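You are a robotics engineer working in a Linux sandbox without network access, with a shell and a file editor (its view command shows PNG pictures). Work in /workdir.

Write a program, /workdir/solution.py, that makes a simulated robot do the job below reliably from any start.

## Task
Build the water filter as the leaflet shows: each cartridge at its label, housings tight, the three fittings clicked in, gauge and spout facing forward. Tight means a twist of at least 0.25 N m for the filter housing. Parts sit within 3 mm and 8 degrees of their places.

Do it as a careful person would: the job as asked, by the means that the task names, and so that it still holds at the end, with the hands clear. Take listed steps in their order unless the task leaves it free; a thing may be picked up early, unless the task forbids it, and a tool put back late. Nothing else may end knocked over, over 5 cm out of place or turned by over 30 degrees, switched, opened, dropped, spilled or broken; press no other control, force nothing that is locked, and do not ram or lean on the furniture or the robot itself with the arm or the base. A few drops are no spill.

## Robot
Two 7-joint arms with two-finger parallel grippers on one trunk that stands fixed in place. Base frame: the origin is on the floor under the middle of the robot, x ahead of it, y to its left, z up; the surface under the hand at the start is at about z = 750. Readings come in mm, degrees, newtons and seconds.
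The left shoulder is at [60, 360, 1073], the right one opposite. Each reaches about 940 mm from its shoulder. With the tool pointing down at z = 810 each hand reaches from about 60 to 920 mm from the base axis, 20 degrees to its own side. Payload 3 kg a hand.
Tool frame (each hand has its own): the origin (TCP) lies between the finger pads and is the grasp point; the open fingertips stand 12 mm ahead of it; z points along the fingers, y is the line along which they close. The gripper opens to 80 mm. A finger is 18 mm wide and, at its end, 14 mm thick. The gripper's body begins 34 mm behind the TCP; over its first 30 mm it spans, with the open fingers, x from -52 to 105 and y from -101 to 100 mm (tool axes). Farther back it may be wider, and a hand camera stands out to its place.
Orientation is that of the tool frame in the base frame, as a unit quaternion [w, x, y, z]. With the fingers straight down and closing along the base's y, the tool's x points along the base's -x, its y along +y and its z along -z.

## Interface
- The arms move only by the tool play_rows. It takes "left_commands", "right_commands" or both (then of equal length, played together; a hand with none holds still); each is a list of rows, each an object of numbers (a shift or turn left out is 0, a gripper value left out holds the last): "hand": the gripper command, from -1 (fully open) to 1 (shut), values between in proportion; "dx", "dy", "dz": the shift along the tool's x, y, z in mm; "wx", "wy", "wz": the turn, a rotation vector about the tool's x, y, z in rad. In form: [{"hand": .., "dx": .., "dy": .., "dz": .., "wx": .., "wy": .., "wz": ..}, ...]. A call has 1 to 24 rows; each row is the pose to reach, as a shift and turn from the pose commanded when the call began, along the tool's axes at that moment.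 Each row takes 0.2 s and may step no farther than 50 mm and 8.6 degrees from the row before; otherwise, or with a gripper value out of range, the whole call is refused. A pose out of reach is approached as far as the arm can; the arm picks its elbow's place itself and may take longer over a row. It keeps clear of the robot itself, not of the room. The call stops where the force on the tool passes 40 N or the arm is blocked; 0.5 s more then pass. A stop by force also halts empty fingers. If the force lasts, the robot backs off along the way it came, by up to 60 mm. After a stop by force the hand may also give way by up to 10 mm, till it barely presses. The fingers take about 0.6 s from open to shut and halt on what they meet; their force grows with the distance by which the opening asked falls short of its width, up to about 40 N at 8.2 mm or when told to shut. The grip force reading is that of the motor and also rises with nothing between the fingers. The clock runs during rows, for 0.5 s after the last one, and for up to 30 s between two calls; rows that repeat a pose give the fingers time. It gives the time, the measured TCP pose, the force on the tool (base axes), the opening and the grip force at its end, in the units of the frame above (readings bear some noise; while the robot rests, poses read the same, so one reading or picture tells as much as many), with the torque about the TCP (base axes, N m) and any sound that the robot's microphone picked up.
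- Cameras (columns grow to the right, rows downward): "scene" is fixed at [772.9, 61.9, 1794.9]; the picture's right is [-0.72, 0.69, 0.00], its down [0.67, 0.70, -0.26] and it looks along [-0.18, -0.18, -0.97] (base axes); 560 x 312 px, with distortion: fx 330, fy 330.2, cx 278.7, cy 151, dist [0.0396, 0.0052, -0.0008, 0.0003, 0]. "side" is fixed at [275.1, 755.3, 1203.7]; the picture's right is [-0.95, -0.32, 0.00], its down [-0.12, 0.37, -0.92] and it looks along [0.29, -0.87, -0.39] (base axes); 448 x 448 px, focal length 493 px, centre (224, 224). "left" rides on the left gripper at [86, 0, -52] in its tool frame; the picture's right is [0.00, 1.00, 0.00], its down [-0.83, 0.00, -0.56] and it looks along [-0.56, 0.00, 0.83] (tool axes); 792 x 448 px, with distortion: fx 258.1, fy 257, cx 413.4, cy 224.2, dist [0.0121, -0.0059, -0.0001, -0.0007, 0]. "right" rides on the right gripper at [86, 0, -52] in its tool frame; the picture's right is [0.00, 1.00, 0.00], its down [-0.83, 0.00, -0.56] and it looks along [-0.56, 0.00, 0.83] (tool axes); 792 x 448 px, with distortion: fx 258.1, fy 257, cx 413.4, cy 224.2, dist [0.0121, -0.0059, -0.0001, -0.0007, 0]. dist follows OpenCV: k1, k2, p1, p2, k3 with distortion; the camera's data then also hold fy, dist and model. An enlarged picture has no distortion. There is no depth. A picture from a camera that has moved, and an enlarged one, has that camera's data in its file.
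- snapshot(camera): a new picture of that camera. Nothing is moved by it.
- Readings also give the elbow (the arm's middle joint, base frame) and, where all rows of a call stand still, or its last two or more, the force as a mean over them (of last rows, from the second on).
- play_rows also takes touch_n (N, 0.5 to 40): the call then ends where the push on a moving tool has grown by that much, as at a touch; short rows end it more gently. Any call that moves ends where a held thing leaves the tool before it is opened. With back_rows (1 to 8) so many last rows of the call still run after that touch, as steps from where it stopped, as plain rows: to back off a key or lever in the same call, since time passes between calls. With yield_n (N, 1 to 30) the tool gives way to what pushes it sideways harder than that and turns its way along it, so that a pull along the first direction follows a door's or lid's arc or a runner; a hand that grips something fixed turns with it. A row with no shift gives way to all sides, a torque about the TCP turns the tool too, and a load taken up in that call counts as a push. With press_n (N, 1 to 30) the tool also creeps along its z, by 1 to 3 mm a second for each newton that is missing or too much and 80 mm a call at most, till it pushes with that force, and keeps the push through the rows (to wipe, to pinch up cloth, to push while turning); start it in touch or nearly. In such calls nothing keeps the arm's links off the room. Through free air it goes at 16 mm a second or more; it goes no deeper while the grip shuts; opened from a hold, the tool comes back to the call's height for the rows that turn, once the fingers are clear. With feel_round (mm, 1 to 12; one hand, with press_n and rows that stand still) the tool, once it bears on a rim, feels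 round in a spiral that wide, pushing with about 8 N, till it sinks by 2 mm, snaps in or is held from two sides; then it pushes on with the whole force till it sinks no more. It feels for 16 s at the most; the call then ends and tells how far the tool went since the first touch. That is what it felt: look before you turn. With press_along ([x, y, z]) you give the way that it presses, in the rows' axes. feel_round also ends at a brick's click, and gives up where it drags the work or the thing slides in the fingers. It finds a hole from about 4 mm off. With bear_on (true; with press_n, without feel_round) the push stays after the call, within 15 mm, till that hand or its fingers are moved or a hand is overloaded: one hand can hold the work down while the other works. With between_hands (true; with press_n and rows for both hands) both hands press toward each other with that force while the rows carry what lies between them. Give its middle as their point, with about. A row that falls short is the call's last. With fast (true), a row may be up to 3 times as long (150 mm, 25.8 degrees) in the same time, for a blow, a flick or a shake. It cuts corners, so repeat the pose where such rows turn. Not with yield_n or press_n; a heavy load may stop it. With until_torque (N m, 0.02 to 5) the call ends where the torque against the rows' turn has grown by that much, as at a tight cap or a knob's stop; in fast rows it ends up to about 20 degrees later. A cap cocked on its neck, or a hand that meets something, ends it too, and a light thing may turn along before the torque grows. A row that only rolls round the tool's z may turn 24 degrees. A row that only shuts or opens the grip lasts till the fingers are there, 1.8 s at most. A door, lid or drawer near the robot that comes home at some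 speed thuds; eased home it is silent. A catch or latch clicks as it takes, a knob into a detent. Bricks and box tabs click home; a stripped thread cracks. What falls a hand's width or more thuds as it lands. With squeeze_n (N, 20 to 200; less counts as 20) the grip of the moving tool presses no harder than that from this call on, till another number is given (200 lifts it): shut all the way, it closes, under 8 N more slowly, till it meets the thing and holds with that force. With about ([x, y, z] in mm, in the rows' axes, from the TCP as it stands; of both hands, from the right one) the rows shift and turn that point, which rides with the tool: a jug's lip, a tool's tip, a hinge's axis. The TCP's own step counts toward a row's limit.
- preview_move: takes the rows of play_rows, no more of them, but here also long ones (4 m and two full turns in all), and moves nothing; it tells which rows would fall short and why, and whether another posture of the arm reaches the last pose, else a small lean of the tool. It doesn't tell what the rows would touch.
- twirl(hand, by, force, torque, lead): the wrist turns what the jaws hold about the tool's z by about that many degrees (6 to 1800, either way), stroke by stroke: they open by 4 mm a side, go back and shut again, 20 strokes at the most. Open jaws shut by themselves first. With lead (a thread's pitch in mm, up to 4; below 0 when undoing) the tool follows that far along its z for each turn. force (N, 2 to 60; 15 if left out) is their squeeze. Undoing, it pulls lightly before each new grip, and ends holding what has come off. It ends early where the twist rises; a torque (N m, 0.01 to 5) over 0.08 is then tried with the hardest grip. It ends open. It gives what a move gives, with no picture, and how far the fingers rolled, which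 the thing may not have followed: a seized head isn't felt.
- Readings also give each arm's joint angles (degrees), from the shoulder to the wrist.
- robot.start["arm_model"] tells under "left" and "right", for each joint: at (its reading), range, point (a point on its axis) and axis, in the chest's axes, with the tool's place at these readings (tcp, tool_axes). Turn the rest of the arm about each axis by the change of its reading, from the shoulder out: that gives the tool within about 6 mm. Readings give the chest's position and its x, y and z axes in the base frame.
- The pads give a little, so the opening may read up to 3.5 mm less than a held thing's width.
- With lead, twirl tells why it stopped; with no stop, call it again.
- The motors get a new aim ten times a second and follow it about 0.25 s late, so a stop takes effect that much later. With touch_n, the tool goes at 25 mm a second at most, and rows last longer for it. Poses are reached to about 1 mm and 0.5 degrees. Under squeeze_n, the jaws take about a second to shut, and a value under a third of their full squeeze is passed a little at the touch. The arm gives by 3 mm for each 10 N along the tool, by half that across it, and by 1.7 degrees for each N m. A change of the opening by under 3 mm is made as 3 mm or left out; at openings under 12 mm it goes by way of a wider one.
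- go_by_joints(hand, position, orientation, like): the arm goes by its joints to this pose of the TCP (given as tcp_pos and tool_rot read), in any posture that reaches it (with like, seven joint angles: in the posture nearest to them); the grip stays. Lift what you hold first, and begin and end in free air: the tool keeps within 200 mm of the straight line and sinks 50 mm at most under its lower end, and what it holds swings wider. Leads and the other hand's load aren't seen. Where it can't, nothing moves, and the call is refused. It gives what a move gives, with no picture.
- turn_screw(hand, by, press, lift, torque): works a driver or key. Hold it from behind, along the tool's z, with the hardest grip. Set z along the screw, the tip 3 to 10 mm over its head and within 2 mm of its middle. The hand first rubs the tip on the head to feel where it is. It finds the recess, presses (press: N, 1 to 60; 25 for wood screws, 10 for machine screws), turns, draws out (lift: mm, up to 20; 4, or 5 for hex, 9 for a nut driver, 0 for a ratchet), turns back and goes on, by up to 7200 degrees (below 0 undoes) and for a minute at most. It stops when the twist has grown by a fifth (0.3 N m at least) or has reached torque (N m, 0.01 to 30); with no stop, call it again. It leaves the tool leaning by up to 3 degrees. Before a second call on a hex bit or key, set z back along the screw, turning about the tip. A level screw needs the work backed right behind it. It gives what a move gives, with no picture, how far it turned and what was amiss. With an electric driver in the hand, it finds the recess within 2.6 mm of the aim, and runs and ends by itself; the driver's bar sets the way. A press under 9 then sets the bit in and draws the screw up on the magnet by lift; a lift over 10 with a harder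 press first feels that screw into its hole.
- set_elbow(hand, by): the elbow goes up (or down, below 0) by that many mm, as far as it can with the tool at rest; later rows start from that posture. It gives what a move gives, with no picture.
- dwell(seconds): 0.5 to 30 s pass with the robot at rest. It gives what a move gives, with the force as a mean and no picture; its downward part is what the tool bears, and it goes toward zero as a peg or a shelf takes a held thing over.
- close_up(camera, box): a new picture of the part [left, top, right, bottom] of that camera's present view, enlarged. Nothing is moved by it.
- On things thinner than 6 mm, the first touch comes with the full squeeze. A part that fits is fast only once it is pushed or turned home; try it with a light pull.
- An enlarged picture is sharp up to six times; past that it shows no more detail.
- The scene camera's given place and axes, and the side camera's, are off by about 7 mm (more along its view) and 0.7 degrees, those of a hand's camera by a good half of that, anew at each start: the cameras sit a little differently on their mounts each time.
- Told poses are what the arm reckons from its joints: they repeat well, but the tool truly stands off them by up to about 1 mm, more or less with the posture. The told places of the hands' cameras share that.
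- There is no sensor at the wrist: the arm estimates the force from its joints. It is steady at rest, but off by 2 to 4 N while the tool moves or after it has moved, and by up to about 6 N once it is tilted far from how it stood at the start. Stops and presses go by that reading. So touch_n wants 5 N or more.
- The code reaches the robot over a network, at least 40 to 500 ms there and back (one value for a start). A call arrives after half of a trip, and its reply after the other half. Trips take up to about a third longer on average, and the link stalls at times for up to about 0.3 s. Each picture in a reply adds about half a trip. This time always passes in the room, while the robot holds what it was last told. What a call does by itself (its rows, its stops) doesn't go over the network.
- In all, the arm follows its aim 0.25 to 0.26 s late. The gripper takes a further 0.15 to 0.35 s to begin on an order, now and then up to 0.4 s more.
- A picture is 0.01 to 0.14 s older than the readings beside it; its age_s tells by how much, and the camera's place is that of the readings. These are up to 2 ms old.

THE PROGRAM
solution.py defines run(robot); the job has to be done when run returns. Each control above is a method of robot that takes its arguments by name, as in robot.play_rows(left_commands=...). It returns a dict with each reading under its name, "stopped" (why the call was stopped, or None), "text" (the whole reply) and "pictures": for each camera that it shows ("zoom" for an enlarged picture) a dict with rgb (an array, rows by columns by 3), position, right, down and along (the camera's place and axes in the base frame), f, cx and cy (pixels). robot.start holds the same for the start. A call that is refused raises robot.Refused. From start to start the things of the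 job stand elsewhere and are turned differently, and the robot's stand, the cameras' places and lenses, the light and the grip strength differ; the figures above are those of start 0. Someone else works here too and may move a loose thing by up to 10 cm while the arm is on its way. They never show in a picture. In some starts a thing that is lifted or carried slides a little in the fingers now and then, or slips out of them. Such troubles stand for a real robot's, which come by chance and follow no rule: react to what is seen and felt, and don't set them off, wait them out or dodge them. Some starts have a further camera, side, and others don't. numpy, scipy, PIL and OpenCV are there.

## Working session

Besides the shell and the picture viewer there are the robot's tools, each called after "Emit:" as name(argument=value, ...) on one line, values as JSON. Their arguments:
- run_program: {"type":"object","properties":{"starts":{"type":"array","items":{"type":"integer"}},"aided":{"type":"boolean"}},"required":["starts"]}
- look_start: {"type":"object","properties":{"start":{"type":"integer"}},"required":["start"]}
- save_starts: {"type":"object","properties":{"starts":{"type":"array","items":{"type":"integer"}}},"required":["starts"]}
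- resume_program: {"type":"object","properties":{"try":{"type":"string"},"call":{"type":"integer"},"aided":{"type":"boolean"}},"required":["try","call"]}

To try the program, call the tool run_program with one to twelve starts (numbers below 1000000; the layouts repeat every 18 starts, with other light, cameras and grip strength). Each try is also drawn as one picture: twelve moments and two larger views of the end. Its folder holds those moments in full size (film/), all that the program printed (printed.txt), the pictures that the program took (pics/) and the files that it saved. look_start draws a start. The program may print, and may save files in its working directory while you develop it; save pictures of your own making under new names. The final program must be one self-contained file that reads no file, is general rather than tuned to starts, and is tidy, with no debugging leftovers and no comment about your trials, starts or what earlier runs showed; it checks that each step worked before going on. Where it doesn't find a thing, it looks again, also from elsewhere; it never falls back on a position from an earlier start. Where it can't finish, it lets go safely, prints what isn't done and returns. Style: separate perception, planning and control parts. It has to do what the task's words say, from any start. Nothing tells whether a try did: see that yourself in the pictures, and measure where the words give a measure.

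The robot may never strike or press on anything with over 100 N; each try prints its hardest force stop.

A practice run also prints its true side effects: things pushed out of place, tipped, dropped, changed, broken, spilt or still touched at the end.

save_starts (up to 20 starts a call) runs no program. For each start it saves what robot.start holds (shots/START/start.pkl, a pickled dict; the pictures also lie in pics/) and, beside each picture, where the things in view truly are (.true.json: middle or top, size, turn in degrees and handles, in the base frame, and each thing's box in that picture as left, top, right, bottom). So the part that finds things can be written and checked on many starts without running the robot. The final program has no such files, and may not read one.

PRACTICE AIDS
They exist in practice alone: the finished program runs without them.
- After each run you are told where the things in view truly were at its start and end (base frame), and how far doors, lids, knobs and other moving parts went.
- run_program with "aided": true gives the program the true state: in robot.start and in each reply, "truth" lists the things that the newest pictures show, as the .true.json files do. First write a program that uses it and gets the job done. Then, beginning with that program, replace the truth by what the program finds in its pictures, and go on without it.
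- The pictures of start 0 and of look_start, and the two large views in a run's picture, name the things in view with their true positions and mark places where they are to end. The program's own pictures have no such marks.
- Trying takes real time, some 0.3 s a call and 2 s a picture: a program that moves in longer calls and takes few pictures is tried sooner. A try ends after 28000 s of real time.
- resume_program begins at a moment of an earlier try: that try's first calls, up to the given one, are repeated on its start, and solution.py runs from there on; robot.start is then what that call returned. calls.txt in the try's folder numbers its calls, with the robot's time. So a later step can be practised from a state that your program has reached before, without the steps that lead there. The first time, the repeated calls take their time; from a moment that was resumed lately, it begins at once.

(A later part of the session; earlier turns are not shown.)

```bash
cd /workdir; cat src/60_job.py
```

```text
# ======================================================================================
# The job
# ======================================================================================

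PARKING = {side: shift(430, 380 * sign, 1080) @ DOWN for side, sign in SIDES.items()}
LOOKOUTS = {"left": [(-90, 0), (-90, 260), (50, 230)], "right": [(-90, -260), (50, -240)]}
LOOKOUT_HEIGHT = 255
THREAD_PITCH, THREAD_TURN = 2.5, 1080
TIGHT = 0.35  # N m, with a margin for the error of the reading
MOST_ROUNDS, MOST_SETBACKS = 120, 8  # setbacks count for as long as no further part gets done

Load = namedtuple("Load", "move hold")  # hold is the carried part's pose in the tool frame


class Job:
    """The leaflet's steps, each made of looking, planning, moving and checking."""

    def __init__(self, robot):
        self.arms = {side: Arm(robot, side) for side in SIDES}
        self.planner = Planner({side: arm.shoulder for side, arm in self.arms.items()})
        self.world, self.load, self.surveys = None, None, 0

    # ---- getting about

    def travel(self, arm, target):
        if target is not PARKING[arm.side]:
            self.make_way(arm)
        points = hand_outline(5 * math.ceil(arm.width / 5))[0]
        loaded = self.load is not None and self.load.move.side == arm.side
        if loaded:
            points = np.vstack([points, carry(self.load.hold, self.load.move.part.kind.outline)])
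        relief = Relief(self.world.bench.solids(self.world.parts()))
        arm.fly(*route(arm.shoulder, arm.pose, arm.roll, target, points, relief, loaded))

    def park(self, arm):
        if gap(arm.pose, PARKING[arm.side])[0] > 30:
            self.travel(arm, PARKING[arm.side])
            if np.abs(arm.joints - arm.easy_joints)[[2, 4]].max() > 35:
                arm.unwind(PARKING[arm.side])

    def make_way(self, arm):
        for other in self.arms.values():
            if other is not arm:
                self.park(other)

    def in_reach(self, arm, tools):
        """Whether the robot's own preview finds that the arm can go through these tool poses."""
        self.make_way(arm)
        above = at_height(tools[0], max(tools[0][2, 3], 900))
        way = glide(arm.shoulder, arm.pose, arm.roll, above, 44)[::-5][::-1]
        short = arm.shortfall([*way, *tools])
        if short is not None:
            self.planner.shunned.append((arm.side, tools[np.clip(short - len(way), 0, len(tools) - 1)]))
        return short is None

    @contextlib.contextmanager
    def trying(self, arm, tool):
        """Have the planner shun a tool pose if what is done at it gets blocked."""
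        try:
            yield
        except Blocked:
            self.planner.shunned.append((arm.side, tool))
            raise

    # ---- looking

    def find_bench(self):
        for yaw in (None, 0, 30, -30):
            for arm in self.arms.values() if yaw is not None else ():
                arm.fly(glide(arm.shoulder, arm.pose, arm.roll, PARKING[arm.side] @ turn(Z, yaw), 44)[1:])
            views = [arm.snapshot() for arm in self.arms.values()]
            board = find_board(views)
            base = find_base(views, board.pose)
            if board.score > BOARD.likely and base.score > BASE.likely:
                return Bench(board.pose, base.pose)
        raise Setback("the base is not to be seen")

    def calibrate(self, arm):
        """Learn how the hand's camera sits, from pictures of the base."""
        def picture(x, y, z, yaw, lean):
            tool = bench.base @ shift(x, y * sign, z) @ turn(Z, yaw * sign) @ turn(Y, -lean) @ DOWN
            self.travel(arm, within_reach(arm.shoulder, tool))
            return arm.zoom(carry(bench.base, lattice((-65, 35), (-150, 150), (0, 30))))

        bench, sign = self.world.bench, SIDES[arm.side]
        for z in (170, 195):
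            arm.mount_error = SAME
            rolled = [picture(-86, 60, z, yaw * sign - 12, 0) for yaw in (-80, 0, 80)]
            tilted = [[picture(-130, 120, z, -35, 22)], [picture(-40, -20, z + 20, 10, -15)]]
            mount_error, base = calibrate([rolled, *tilted], bench.base)
            if base.score > 0.5:
                arm.mount_error, bench.base = mount_error, level(base.pose)
                return
            bench.base = find_base([arm.snapshot()], bench.board).pose
        raise Setback(f"the {arm.side} camera does not show the base clearly")

    def overview(self, arm):
        """Pictures of the arm's side of the board, from other places at each survey."""
        views, yaw = [], (0, 25, -25)[self.surveys % 3]
        for x, y in LOOKOUTS[arm.side]:
            tool = self.world.bench.board @ shift(x, y - 2 * yaw, LOOKOUT_HEIGHT) @ turn(Z, yaw) @ DOWN
            self.travel(arm, within_reach(arm.shoulder, tool))
            views.append(arm.snapshot())
        return views

    def survey(self):
        """Look over the whole bench; the first time, also calibrate the cameras and read the labels."""
        first, views = self.surveys == 0, []
        if first:
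            self.world = World(self.find_bench(), leaflet_steps(CARTRIDGES))
        for arm in self.arms.values():
            if first:
                self.calibrate(arm)
            views += self.overview(arm)
        if first:
            self.world.steps = leaflet_steps(read_labels(views, self.world.bench.base))
        self.world.take_stock(views)
        self.surveys += 1

    def sight_base(self, arm, spot, blockers=()):
        """Refit the base to a picture of the part of it around a spot (base frame)."""
        bench = self.world.bench
        region = np.clip(spot + lattice((-70, 50), (-110, 110), (0, 60)), (-70, -155, 0), (35, 155, 60))
        base = locate(assembly(self.world.goals), bench.base, spot, arm.zoom(carry(bench.base, region)), blockers, 0.5)
        if base.score < BASE.likely:
            raise Setback("the base is not where it was")
        bench.base = base.pose

    # ---- moving one part

    def choose_move(self, goals):
        """The next move toward the first of these goals that allows one."""
        world = self.world
        for goal in goals:
            in_the_way = world.in_the_way(goal)
            parts = [part for part in world.loose if part.kind is goal.kind and set(in_the_way) <= {part}]
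            for _ in range(4 if parts else 0):
                move = min((self.planner.next_move(part, goal, world.bench, world.parts(but=part)) for part in parts),
                           key=lambda option: option.cost)
                if np.isinf(move.cost):
                    break
                if all(self.in_reach(self.arms[move.side], [tool]) for tool in (move.pick, move.drop)):
                    return move
        raise Setback(f"no {goals[0].kind.name} is seen where a hand can take it")

    def aim(self, arm, move):
        """Look at the part from above; the tool pose that takes it, or None if the move needs a new plan."""
        part, world = move.part, self.world
        above, views = shift(45 * Z) @ run_up(move.pick), []
        for tool in (beside(arm.shoulder, above), above):
            self.travel(arm, tool)
            arm.open_to(move.grasp.opening)
            views.append(arm.zoom(part.outline, 14))
        seen = look_closely(part, views, world.bench, world.blockers(but=part))
        if seen.score < part.kind.shape.likely:
            world.doubted.append(part)
            raise Setback(f"the {part.kind.name} is not where it was")
        believed, part.pose = part.pose, seen.pose
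        if apart(part.kind, believed, seen.pose) > 6:
            return None
        if part.kind.round:
            slide = shift(part.middle - carry(believed, part.kind.middle))
            return around(part.middle, tilt(believed[:3, 2], seen.pose[:3, 2])) @ slide @ move.pick
        return seen.pose @ inverse(believed) @ move.pick

    def pick_up(self, arm, move, tool):
        part, grasp = move.part, move.grasp
        probe = 2.5 * (grasp.width == RING_WALL)  # a ring is pinched just over the top that it lies on
        arm.settle(at_height(run_up(tool), arm.height))
        if arm.feel(run_up(tool), shift(-probe * Z) @ tool, slack=3 + probe) > 3 + probe:
            raise Blocked(f"the fingers met something beside the {part.kind.name}")
        arm.settle(at_height(tool, arm.height + 0.7 if probe else max(arm.height, tool[2, 3])))
        arm.grip()
        if abs(arm.width - grasp.width) > 2.5:
            raise Blocked(f"the fingers did not close on the {part.kind.name}")
        hold = inverse(arm.pose) @ tool @ inverse(grasp.pose)
        hold[1, 3] = inverse(grasp.pose)[1, 3]  # the fingers centre what they close on
        if not any(arm.lift(16, 4) for _ in range(2)):
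            raise Blocked(f"the {part.kind.name} does not come free")
        self.world.loose.remove(part)
        self.load = Load(move._replace(pick=tool), hold)

    def holds(self, arm):
        return self.load is not None and arm.shut and abs(arm.width - self.load.move.grasp.width) < 3.5

    def sight_target(self, arm, target, goal):
        """Look at the held part and at where it goes; the part's pose there, as now seen."""
        (move, hold), bench = self.load, self.world.bench
        kind, tool = move.part.kind, target @ inverse(hold)
        self.travel(arm, within_reach(arm.shoulder, shift(20 * Z - 25 * unit(tool[:3, 0] * (1, 1, 0))) @ tool))
        if not self.holds(arm):
            raise Setback(f"the {kind.name} is no longer in the fingers")
        held = look_at_held(kind, hold, move.pick, arm.zoom(carry(arm.pose @ hold, kind.outline), 10))
        self.load = Load(move, held.pose)
        blockers = Part(kind, arm.pose @ held.pose).solids
        if goal:
            before = bench.base
            self.sight_base(arm, goal.spot, blockers)
            return bench.base @ inverse(before) @ target
        if in_holder(kind, target):
            holder = shift(place(target) - place(kind.rests[0]))
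            seen = locate(HOLDER, holder, 0 * Z, arm.zoom(place(holder)[None], 40), blockers, 0.1)
            return seen.pose @ inverse(holder) @ target if seen.score > HOLDER.likely else target
        return target

    def face_forward(self, arm, target):
        """Turn a spout that stands in its port the right way, as it is fast once it has clicked."""
        kind = self.load.move.part.kind
        for _ in range(3 if kind is SPOUT else 0):
            standing = at_height(target, (arm.pose @ self.load.hold)[2, 3])
            seen = look_at_facing(kind, standing, arm.zoom(carry(standing, kind.outline), 15), self.world.blockers())
            askew = wrapped(heading(seen.pose[:3, 0]) - heading(target[:3, 0]))
            if seen.score < kind.shape.likely or abs(askew) < 2.5:
                return
            arm.line(around(place(target), turn(Z, -askew)) @ arm.commanded, 3)

    def set_down(self, arm, target, goal=None):
        """Lower the held part onto or into its target; a fitting is pushed into its port till it clicks."""
        kind, clicks = self.load.move.part.kind, arm.clicks
        guided, latching = goal or in_holder(kind, target), goal and kind.stem
        play = goal.play if goal else 6 if guided else 14
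        for attempt in range(3):
            target = self.sight_target(arm, target, goal)
            tool = target @ inverse(self.load.hold)
            arm.settle(at_height(tool, arm.height))
            arm.feel(shift(-6 * Z) @ tool, slack=6 + play / 2)
            if guided and kind is not RINGS and arm.height > tool[2, 3] + (0 if attempt else play):
                arm.feel_round()
                arm.feel(at_height(arm.pose, tool[2, 3] - 6), slack=6 + play / 2)
            landed = arm.height < tool[2, 3] + play
            if landed and latching and arm.clicks == clicks:
                self.face_forward(arm, target)
                arm.push_down()
            if landed and (not latching or arm.clicks > clicks or not arm.lift(8, 1.5)):
                return
        raise Blocked(f"the {kind.name} does not go into its place")

    def let_go(self, arm, goal=None):
        """Open the hand and back away from the part, which is now on its seat or loose."""
        (move, hold), self.load = self.load, None
        kind = move.part.kind
        if goal:
            goal.state, goal.turned = DONE if kind.stem else PLACED, 0
        else:
            self.world.loose.append(Part(kind, self.world.bench.levelled(kind, arm.pose @ hold)))
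        if move.grasp.width == RING_WALL:
            arm.release_ring(-np.sign(hold[1, 3]))
        else:
            arm.open_to(move.grasp.opening)
        arm.line(run_up(arm.pose), 12)

    def carry_out(self, move):
        arm = self.arms[move.side]
        with self.trying(arm, move.pick):
            tool = self.aim(arm, move)
            if tool is None:
                return
            self.pick_up(arm, move, tool)
        with self.trying(arm, move.drop):
            self.set_down(arm, move.drop @ inverse(move.grasp.pose), move.goal)
            self.let_go(arm, move.goal)
            if move.goal and move.goal.state == PLACED and move.part.kind is not HOUSINGS:
                self.finish(arm, move.goal)

    # ---- making parts fast

    def finish(self, arm, goal):
        """Press a ring down, and see that the part is at home; the hand is over the seat."""
        world = self.world
        if goal.kind is RINGS:
            self.press_ring(arm, goal)
        self.travel(arm, shift(30 * Z) @ arm.pose)
        self.sight_base(arm, goal.spot, goal.part(world.bench.base).solids)
        home = goal.pose(world.bench.base, goal.home)
        seen = look_at_seated(goal.kind, home, arm.zoom(carry(home, goal.kind.outline), 12), world.blockers(but=goal))
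        if seen.score < goal.kind.shape.likely or apart(goal.kind, seen.pose, home) > 3.5:
            goal.state = OPEN
            world.loose.append(Part(goal.kind, *seen))
            raise Blocked(f"the {goal.kind.name} is not seated")
        goal.state = DONE

    def revisit(self, goal):
        """Bring a hand over a part that is on its seat, and finish it."""
        costs, tools = self.planner.seatings(goal, self.world.bench, self.world.parts(but=goal))
        if np.isinf(costs.min()):
            raise Setback(f"no hand gets to the {goal.kind.name} on its seat")
        best = np.unravel_index(costs.argmin(), costs.shape)
        arm = self.arms[list(SIDES)[best[0]]]
        with self.trying(arm, tools[best]):
            self.travel(arm, run_up(tools[best]))
            self.sight_base(arm, goal.spot, goal.part(self.world.bench.base).solids)
            self.finish(arm, goal)

    def press_ring(self, arm, goal):
        """Push a ring down its boss with both fingertips."""
        slant = angle_between(arm.pose[:3, 2], -Z)
        tips = place(goal.pose(self.world.bench.base, goal.home + 2.2 + fingertip_depth(slant)))
        tool = shift(tips - place(arm.pose)) @ arm.pose
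        arm.settle(at_height(tool, arm.height))
        arm.open_to(49)
        arm.feel(shift(-3 * Z) @ tool, slack=4.5)

    def choose_stroke(self, goal):
        world = self.world
        home = goal.pose(world.bench.base, goal.home)
        relief = Relief(world.bench.solids([part for part in world.parts()
                                            if norm((part.middle - place(home))[:2]) > 20]))
        for _ in range(4):
            stroke = self.planner.screw_stroke(home, relief)
            if np.isinf(stroke.cost):
                break
            angles = spaced(0, stroke.sweep, 25)
            if self.in_reach(self.arms[stroke.side], [home @ turn(Z, -angle) @ stroke.start for angle in angles]):
                return stroke
        raise Setback("no hand can turn the housing")

    def screw(self, arm, goal, stroke):
        """Grip the housing, turn it by one stroke and let go; tell whether it is tight."""
        axis, start = stroke.grasp.pose[2, :3], arm.pose
        quick = 7.5 if stroke.grasp.slant else 20
        arm.grip()
        if abs(arm.width - stroke.grasp.width) > 2.5:
            goal.state = OPEN if arm.width < 50 else PLACED
            raise Blocked("the housing is not between the fingers")
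        brisk = float(np.clip(THREAD_TURN - 180 - goal.turned, 0, stroke.sweep))
        resists = (arm.spin(axis, brisk, THREAD_PITCH, quick, until_torque=0.6)
                   or arm.spin(axis, stroke.sweep - brisk, THREAD_PITCH, 4, until_torque=0.45))
        if resists:
            arm.wring(axis, TIGHT + 0.25)
        swept = wrapped(heading(start[:3, 1]) - heading(arm.pose[:3, 1]), 150)
        goal.turned += max(swept, 20)
        loaded = arm.torque[2]
        arm.open_to(stroke.grasp.opening - 4)
        if resists and loaded - arm.torque[2] > TIGHT:
            return True
        arm.spin(axis, -swept, THREAD_PITCH, quick)
        return False

    def tighten(self, goal):
        """Screw a housing down its whole thread till it is tight."""
        stroke, bench = self.choose_stroke(goal), self.world.bench
        arm = self.arms[stroke.side]
        start = goal.pose(bench.base, goal.home + 2) @ stroke.start
        with self.trying(arm, start):
            self.travel(arm, shift(50 * Z) @ around(carry(bench.base, goal.spot), turn(Z, -stroke.sweep / 2)) @ start)
            arm.open_to(stroke.grasp.opening - 4)
            self.sight_base(arm, goal.spot, goal.part(bench.base).solids)
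            start = goal.pose(bench.base, goal.home + 2) @ stroke.start
            self.travel(arm, start)
            arm.settle(at_height(start, arm.height))
            if arm.feel(start) > 3:
                raise Blocked("the fingers met the housing's top")
            while goal.turned < 1.6 * THREAD_TURN:
                arm.settle(start)
                if self.screw(arm, goal, stroke):
                    arm.line(shift(40 * Z) @ arm.pose, 12)
                    goal.state = DONE
                    return
        goal.state = OPEN
        raise Setback("the housing does not get tight")

    # ---- the whole

    def put_back(self, arm):
        move = self.load.move
        try:
            self.set_down(arm, move.pick @ inverse(move.grasp.pose))
        except Setback:
            if not self.holds(arm):
                raise
            self.travel(arm, move.pick)
            arm.settle(at_height(move.pick, arm.height))
            arm.feel(shift(-3 * Z) @ move.pick, slack=6)
        self.let_go(arm)

    def make_safe(self):
        """Put down whatever a hand holds and take both hands clear."""
        if self.load and self.holds(self.arms[self.load.move.side]):
            self.put_back(self.arms[self.load.move.side])
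        self.load = None
        for arm in self.arms.values():
            if arm.shut:
                arm.open_to(arm.width + 12)
            if arm.height < 940:
                arm.line(at_height(arm.pose, 945), 20)
        for arm in self.arms.values() if self.world else ():
            try:
                self.park(arm)
            except Blocked:
                arm.unwind(PARKING[arm.side])

    def advance(self):
        """Do the next thing that the leaflet asks for."""
        goals = self.world.due()
        placed = next((goal for goal in goals if goal.state == PLACED), None)
        if placed is None:
            self.carry_out(self.choose_move(goals))
        elif placed.kind is HOUSINGS:
            self.tighten(placed)
        else:
            self.revisit(placed)

    def build(self):
        """Work through the leaflet; after a setback, make safe and look over the bench again."""
        setbacks, unsure = Counter(), True
        for _ in range(MOST_ROUNDS):
            try:
                if unsure:
                    self.make_safe()
                    self.survey()
                    unsure = False
                if not self.world.due():
                    return
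                self.advance()
            except Setback as setback:
                print(f"Setback: {setback}.")
                setbacks[len(self.missing())] += 1
                if max(setbacks.values()) > MOST_SETBACKS:
                    return
                unsure = True

    def missing(self):
        goals = self.world.goals if self.world else itertools.chain(*leaflet_steps(CARTRIDGES))
        return [goal.kind.name for goal in goals if goal.state != DONE]


def run(robot):
    job = Job(robot)
    job.build()
    for _ in range(2):
        with contextlib.suppress(Setback):
            job.make_safe()
    print(f"Not done: {', '.join(job.missing())}." if job.missing() else "The water filter is built.")
```

```bash
cd /workdir; cat src/32_find.py
```

```text
def find_board(views):
    poses = [shift(700, 0, TABLE_HEIGHT + BOARD_THICKNESS) @ turn(Z, yaw) for yaw in range(-30, 31, 3)]
    return refit_board(views, scan(BOARD, poses, patch(270, 9), views, 7, stride=2)[0].pose)


def refit_board(views, rough):
    pose = refine(BOARD, rough, views, leeway((20, 20, 0.5), (0.1, 0.1, 3)), 0 * Z, (8, 6, 4, 3, 2, 1.5, 1)).pose
    pose = at_height(level(pose), TABLE_HEIGHT + BOARD_THICKNESS)
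    return Match(pose, support(BOARD, pose, views, 5)[0])


def find_base(views, board):
    poses = [board @ shift(40, 0, BASE_HEIGHT) @ turn(Z, yaw) for yaw in range(-45, 46, 3)]
    rough = scan(ROUGH_BASE, poses, patch(140, 5), views, 4, stride=3)[0].pose
    pose = refine(ROUGH_BASE, rough, views, leeway((10, 10, 1), (0.1, 0.1, 3)), 0 * Z, (3, 2, 1.5)).pose
    pose = at_height(level(pose), rough[2, 3])
    return Match(pose, support(ROUGH_BASE, pose, views, 2.5)[0])


def read_labels(views, base):
    """The cartridge that each seat's label asks for."""
    tones = []
    for label in LABELS:
        spots = [view.project(carry(base, label + patch(3, 3)))[0] for view in views]
        tones.append(np.median([view.tone(spot[None], 1)[0].mean(0)
                                for view, spot in zip(views, spots) if view.shows(spot).all()], 0))
    green = max(range(3), key=lambda seat: tones[seat] @ GREEN)
    black = max({0, 1, 2} - {green}, key=lambda seat: tones[seat] @ DARK)
    return [MINERAL if seat == green else CARBON if seat == black else SEDIMENT for seat in range(3)]


@dataclass
class Bench:
    """Where the board and the base lie."""
    board: np.ndarray
    base: np.ndarray

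    def surface(self, points):
        """The height of the top that lies under each point."""
        def over(frame, half):
            return (np.abs(carry(inverse(frame), points)[..., :2]) < half).all(-1)

        return (TABLE_HEIGHT + BOARD_THICKNESS * over(self.board, (170, 350))
                + BASE_HEIGHT * over(self.base @ shift(-15, 0, 0), (58, 160)))

    def solids(self, parts):
        return ([solid.at(self.board) for solid in FURNITURE] + [solid.at(self.base) for solid in BASE_SOLIDS]
                + [solid for part in parts for solid in part.solids])

    def blockers(self, parts):
        """The round things that may hide a part."""
        return ([solid.at(self.base) for solid in BASE.solids]
                + [Rod(spot, spot + 13 * Z, 11).at(self.board) for spot in HOLDERS.values()]
                + [solid for part in parts if not part.kind.shape.clear for solid in part.solids])

    def has_room_for(self, part):
        """Whether a part would lie over the table, and in front of the leaflet, whose pictures look like parts."""
        _, aside, ahead = carry(inverse(self.board @ LEAFLET), part.outline).T
        return (ahead[np.abs(aside) < 212] > -8).all() and part.outline[:, 2].min() > TABLE_HEIGHT - 6

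    def resting(self, kind, rest, point, yaw):
        """The pose of a part in this rest, with its middle over the point."""
        over = point - carry(turn(Z, yaw) @ rest, kind.middle)
        return shift(over[0], over[1], self.surface(point)) @ turn(Z, yaw) @ rest

    def levelled(self, kind, pose):
        """The resting pose that comes nearest to a pose."""
        options = []
        for rest in kind.rests:
            axis = 2 if abs(rest[2, 2]) < 0.5 else 0
            yaw = heading(pose[:3, axis]) - heading(rest[:3, axis])
            options.append(self.resting(kind, rest, carry(pose, kind.middle), yaw))
        return min(options, key=lambda other: apart(kind, pose, other))


def apart(kind, a, b):
    """How far two poses of a part differ, in mm."""
    marks = kind.middle + kind.size / 2 * np.array([Z, -Z] if kind.round else [Z, -Z, X])
    return norm(carry(a, marks) - carry(b, marks), axis=1).max()


def colour_merit(kind, views, bench, points):
    """How much each of a level grid of points outdoes its surroundings in the part's colour."""
    total, weight = np.zeros((2, *points.shape[:2]))
    for view in views:
        pixels, scale = view.project(points)
        sight = points - view.eye
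        behind = carry(inverse(bench.board), view.eye + sight * (TABLE_HEIGHT - view.eye[2]) / sight[..., 2:])
        shown = view.shows(pixels) & (behind[..., 0] > TABLE_FRONT) & (behind[..., 1] < TABLE_LEFT)
        if not shown.any():
            continue
        colour = view.tone(pixels, 1.5) @ kind.key
        colour = np.where(shown, colour - np.median(colour[shown]), 0)
        colour -= cv2.medianBlur(np.clip(128 + 16 * colour, 0, 255).astype(np.uint8), 41) / 16 - 8
        if kind is RINGS:
            hoop = (np.abs(norm(patch(32, 4), axis=1) - 26) < 3).reshape(17, 17)
            colour = cv2.filter2D(colour, -1, hoop / hoop.sum())
        total += shown * scale * np.tanh(0.6 * colour)
        weight += shown * scale
    return cv2.GaussianBlur(total / (weight + 0.2), (0, 0), 3 if kind.size > 70 else 1)


def colour_peaks(kind, views, bench, heights):
    """The places at these heights over the tops that have the part's colour, the best first."""
    xs, ys = np.arange(TABLE_FRONT, 331, 4), np.arange(-560, TABLE_LEFT, 4)
    ground = carry(bench.board, lattice(xs, ys, [0])).reshape(len(xs), len(ys), 3)
    ground[..., 2] = bench.surface(ground)
    points = np.array([ground + height * Z for height in heights])
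    merit = np.array([colour_merit(kind, views, bench, layer) for layer in points])
    merit[:, np.outer(xs > 190, ys < -20)] = 0  # the leaflet pictures the same parts
    if kind.count == 1:  # a single part makes a summit, while several may make a ridge
        merit[merit < cv2.dilate(merit.max(0), np.ones((9, 9)))] /= 2
    peaks = []
    while len(peaks) < 3 * kind.count + 4 and merit.max() > 0.05:
        peaks.append(points[np.unravel_index(merit.argmax(), merit.shape)])
        merit[:, norm((ground - peaks[-1])[..., :2], axis=-1) < 30] = 0
    return peaks


def nearest(views, point):
    return sorted(views, key=lambda view: norm(view.eye - point))[:3]


def guesses(kind, rest, spot, bench, views, blockers):
    """The likeliest poses of a part in one rest with its coloured spot near this one."""
    step = 10 if kind.size > 70 else 15
    yaws = [0] if kind.round and rest[2, 2] ** 2 > 0.5 else range(0, 180 if kind in CARTRIDGES else 360, step)
    poses = [bench.resting(kind, rest, spot + carry(turn(Z, yaw) @ rest, kind.middle)
                           - carry(turn(Z, yaw) @ rest, kind.spot), yaw) for yaw in yaws]
    offsets = patch(60, 5) if kind.shape.chrome else patch(20, 4) if kind.size > 70 else patch(9, 3)
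    return scan(kind.shape, poses, offsets, nearest(views, spot), 3.5 if kind.size > 70 else 2.2, blockers, 2)[:2]


def propped(kind, pose, views, blockers):
    """The likeliest pose, near a level one, of a part that leans on something."""
    for angles, reach, step in (((15, 30, 45), 16, 4), ((8,), 4, 2)):
        middle, ticks = carry(pose, kind.middle), spaced(-reach, reach, step)
        turns = [SAME, turn(Z, 10), turn(Z, -10)] + [turn(axis, angle) for axis in circle(8) for angle in angles]
        best = scan(kind.shape, [around(middle, tipped) @ pose for tipped in turns],
                    lattice(ticks, ticks, ticks + reach / 4), nearest(views, middle), 0.8 * step, blockers, 2)[0]
        pose = best.pose
    return best


def rough_poses(kind, views, bench, blockers, thorough):
    """Poses worth a fit, the best first; a thorough search also covers how a dropped part may lie."""
    rough = []
    for rest in kind.rests:
        spots = []
        if in_holder(kind, rest):
            for holder in HOLDERS.values():
                poses = [bench.board @ shift(holder) @ turn(Z, yaw) @ rest for yaw in range(0, 360, 10)]
                rough += scan(kind.shape, poses, patch(2, 2), views, 2.2, blockers)[:2]
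        elif not kind.shape.chrome:
            spots = colour_peaks(kind, views, bench, carry(rest, kind.spot)[2] + np.array([0, 20][:1 + thorough]))
        elif thorough:  # chrome has no colour of its own
            spots = carry(bench.board, lattice((-130, -10, 120), spaced(-360, 360, 120), [0]))
        for spot in spots:
            rough += guesses(kind, rest, spot, bench, views, blockers)
    rough = distinct(kind, rough, 12 + 5 * kind.count if thorough else 3 + 5 * kind.count)
    if thorough:
        return distinct(kind, [propped(kind, pose, views, blockers) for pose in rough], 3 + 3 * kind.count)
    return rough


def distinct(kind, matches, count):
    poses = []
    for match in sorted(matches, key=lambda match: -match.score):
        if len(poses) < count and all(apart(kind, match.pose, other) > 7 for other in poses):
            poses.append(match.pose)
    return poses


def collar_first(pose, views):
    """A housing's pose, turned end for end if its far end is the bluer one."""
    hoop, lead = circle(36), 0
    for view in views:
        near = hoop[dot(hoop, unit(carry(inverse(pose), view.eye) * (1, 1, 0))) > 0.3]
        bands = view.project(carry(pose, [27.5 * near + z * Z for z in (2, 6, 10, 93, 89, 85)]))[0]
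        if view.shows(bands).mean() > 0.8:
            blueness = np.median(view.tone(bands, 1) @ PALE_BLUE, axis=1)
            side_on = norm(unit(carry(inverse(pose), view.eye) - HOUSINGS.middle)[:2])
            lead += (blueness[:3].max() - blueness[3:].max()) * side_on ** 4
    return pose if lead >= 0 else pose @ around(HOUSINGS.middle, turn(X, 180))


def fit_part(kind, pose, views, firmness, reaches, blockers, trust=0):
    """Fit a part to the pictures, minding the poses that have nearly the same outline."""
    def fitted(start):
        return refine(kind.shape, start, views, firmness, kind.middle, reaches, blockers)

    best = fitted(pose)
    if kind is HOUSINGS and abs(pose[2, 2]) < 0.5:
        return fitted(collar_first(best.pose, views))
    if kind is GAUGE and (reverse := fitted(pose @ turn(Z, 180))).score > best.score + trust:
        return reverse
    return best


def overlap(a, b):
    """Whether two parts would fill the same room."""
    if not (a.solids and b.solids):
        return norm(a.middle - b.middle) < 30
    cores = np.vstack([np.linspace(rod.start, rod.end, 7)[1:-1] for rod in a.solids])
    radii = np.repeat([rod.radius for rod in a.solids], 5)
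    return any((rod.distance(cores) < np.minimum(0.5 * radii, 5)).any() for rod in b.solids)


def find_parts(kind, views, bench, known, hints=(), doubted=(), thorough=False):
    """All likely parts of a kind that are not among the known ones, the best first."""
    blockers, found = bench.blockers(known), []
    firmness = leeway(8, 10) if thorough else leeway((8, 8, 1), (1, 1, 10))
    for start in [*rough_poses(kind, views, bench, blockers, thorough), *hints]:
        close = nearest(views, place(start))
        pose = fit_part(kind, start, close, firmness, (4, 3, 2, 1.5, 1), blockers).pose
        score = support(kind.shape, pose, close, 1.5, blockers=blockers)[0]
        rested = bench.levelled(kind, pose)
        if apart(kind, pose, rested) < 4:
            pose = rested
        elif thorough:  # so free a fit finds more edges by chance
            score -= 0.07
        doubt = 0.2 * any(other.kind is kind and apart(kind, pose, other.pose) < 10 for other in doubted)
        found.append(Part(kind, pose, score - doubt))
    parts = []
    for part in sorted(found, key=lambda part: -part.score):
        crowded = any(overlap(part, other) or overlap(other, part) for other in known + parts)
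        if part.score > kind.shape.likely and bench.has_room_for(part) and not crowded:
            parts.append(part)
    return parts


def look_closely(part, views, bench, blockers):
    """The pose of a loose part that lies within some mm of where it is believed to be."""
    kind, rested = part.kind, bench.levelled(part.kind, part.pose)
    yaws = [0] if kind.round and part.upright else (0, -6, 6, -12, 12)
    poses = [around(carry(rested, kind.middle), turn(Z, yaw)) @ rested for yaw in yaws]
    rough = scan(kind.shape, poses, patch(10, 2), views, 1.6, blockers)[0].pose
    best = fit_part(kind, rough, views, leeway((5, 5, 0.15), (0.3, 0.3, 8)), (2, 1.5, 1, 0.7, 0.5), blockers, 0.05)
    for start in (best.pose, scan(kind.shape, [part.pose], patch(10, 2), views, 1.6, blockers)[0].pose):
        askew = refine(kind.shape, start, views, leeway((5, 5, 1), 6), kind.middle,
                       (3, 2, 1.5, 1, 0.7, 0.5), blockers)
        if askew.score > best.score + 0.07:
            best = askew
    return Part(kind, *best)


def assembly(goals):
    """The base with the parts that are built in; rings may lie off centre and are left out."""
    shape = Shape().add(BASE, SAME)
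    for goal in goals:
        if goal.state == DONE and goal.kind not in (RINGS, SPOUT):
            shape.add(goal.kind.shape, goal.pose(SAME, goal.home))
    return shape


def locate(shape, pose, pivot, view, blockers, yaw_leeway):
    """The pose of a thing that stands level within a centimetre of where it is believed to be."""
    rough = scan(shape, [pose], patch(10.5, 1.5), [view], 1.2, blockers)[0].pose
    return refine(shape, rough, [view], leeway((3, 3, 0.15), (0.05, 0.05, yaw_leeway)), pivot,
                  (1.5, 1, 0.7, 0.5, 0.4), blockers)


def likeliest(shape, fits, view, blockers=()):
    """The fit that the most edges bear out; the first is the expected one and gets a head start."""
    counts = [view.shows(view.project(shape.edges(fit.pose, view.eye, [*blockers, *view.blockers]).points)[0]).sum()
              for fit in fits]
    merits = [fit.score * count / max(*counts, 1) for fit, count in zip(fits, counts)]
    merits[0] += 0.05
    return fits[np.argmax(merits)]


def look_at_held(kind, hold, first_tool, view):
    """A held part's pose in the tool frame.

    The camera lies in the plane in which a part can move between the pads, and tells little about
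    that.  So a stiff part counts as unmoved, unless it has plainly slid down since it was picked up.
    """
    tool, limp = view.tool, kind is RINGS
    downs = unit(-np.array([first_tool[2, :3], tool[2, :3]]) * (1, 0, 1))
    slides = lattice(spaced(0, 12, 1.5), spaced(-6, 15, 1.5)) @ downs @ tool[:3, :3].T
    swings = [tool @ turn(Y, angle) @ hold for angle in ((0, -8, 8, -16, 16) if limp else (0,))]
    firmness = leeway((1, 0.25, 1), (0.6, 2, 1), tool) if limp else leeway(0.4, 0.3)
    starts = [tool @ hold] + [rough.pose for rough in scan(kind.shape, swings, slides, [view], 1.3)[:3]]
    best = likeliest(kind.shape, [refine(kind.shape, start, [view], firmness, place(inverse(hold)),
                                         (1.5, 1, 0.7, 0.5, 0.4)) for start in starts], view)
    moved = limp or apart(kind, best.pose, tool @ hold) > 4
    return Match(inverse(tool) @ best.pose if moved else hold, best.score)


def look_at_facing(kind, pose, view, blockers):
    """The pose of a fitting that stands in its port, but may have turned in the fingers."""
    turns = [pose @ turn(Z, yaw) for yaw in range(-24, 25, 2)]
    rough = scan(kind.shape, turns, np.outer(spaced(-4, 4, 2), Z), [view], 1, blockers)[0].pose
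    return refine(kind.shape, rough, [view], leeway((0.3, 0.3, 2), (0.3, 0.3, 5)), 0 * Z, (1, 0.7, 0.5, 0.4), blockers)


def look_at_seated(kind, home, view, blockers):
    """The pose of a part that should be at home, but may have stuck higher up or askew."""
    leans = [SAME] + [turn(axis, 10) for axis in circle(8)]
    rough = scan(kind.shape, [home @ lean for lean in leans], np.outer(spaced(0, 18, 1.5), Z), [view], 1.3, blockers)
    fits = [refine(kind.shape, start, [view], leeway((1.5, 1.5, 1), 3), kind.middle, (2, 1.5, 1, 0.7, 0.5), blockers)
            for start in (home, rough[0].pose)]
    return likeliest(kind.shape, fits, view, blockers)


@dataclass
class World:
    """What is believed about the bench, the goals and the loose parts."""
    bench: Bench
    steps: list
    loose: list = field(default_factory=list)
    doubted: list = field(default_factory=list)  # parts that a closer look did not bear out

    @property
    def goals(self):
        return [goal for step in self.steps for goal in step]

    def due(self):
        """The unfinished goals of the first step that has any."""
        unfinished = ([goal for goal in step if goal.state != DONE] for step in self.steps)
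        return next(filter(None, unfinished), [])

    def parts(self, but=None):
        """All parts that are not in a hand, but for one part or that of one goal."""
        return ([part for part in self.loose if part is not but]
                + [goal.part(self.bench.base) for goal in self.goals if goal.state != OPEN and goal is not but])

    def blockers(self, but=None):
        return self.bench.blockers(self.parts(but))

    def in_the_way(self, goal):
        """The loose parts that lie over a goal's seat."""
        seat = carry(self.bench.base, goal.spot)
        return [part for part in self.loose
                if norm((part.outline - seat)[:, :2], axis=1).min() < (15 if goal.kind.stem else 26)]

    def take_stock(self, views):
        """Find the board, the base and every loose part anew."""
        bench, before = self.bench, self.loose
        board, base = refit_board(views, bench.board), find_base(views, bench.board)
        if board.score > BOARD.likely:
            bench.board = board.pose
        if base.score > BASE.likely and any(np.greater(gap(base.pose, bench.base), (4, 1.5))):
            bench.base = base.pose
        self.loose = []
        for kind in KINDS:
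            wanted = sum(goal.kind is kind and goal.state == OPEN for goal in self.goals)
            hints = [part.pose for part in before if part.kind is kind]
            hints += [goal.pose(bench.base, height) for goal in self.due() if goal.kind is kind and goal.state == OPEN
                      for height in {goal.home, goal.landing, goal.entry}]
            parts = find_parts(kind, views, bench, self.parts(), hints, self.doubted)[:wanted] if wanted else []
            plain = sum(part.score > kind.shape.likely + 0.2 for part in parts)
            if plain < wanted and any(goal.kind is kind for goal in self.due()):
                hints += [part.pose for part in parts]
                parts = find_parts(kind, views, bench, self.parts(), hints, self.doubted, True)[:wanted]
            self.loose += parts
        # A ring that lies squarely over its boss only needs pressing down.
        for goal, part in itertools.product(self.steps[0], list(self.loose)):
            squarely = part.pose[2, 2] > 0.99 and norm((goal.part(bench.base).middle - part.middle)[:2]) < 4
            if goal.state == OPEN and part.kind is RINGS and squarely:
                goal.state = PLACED
                self.loose.remove(part)
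```

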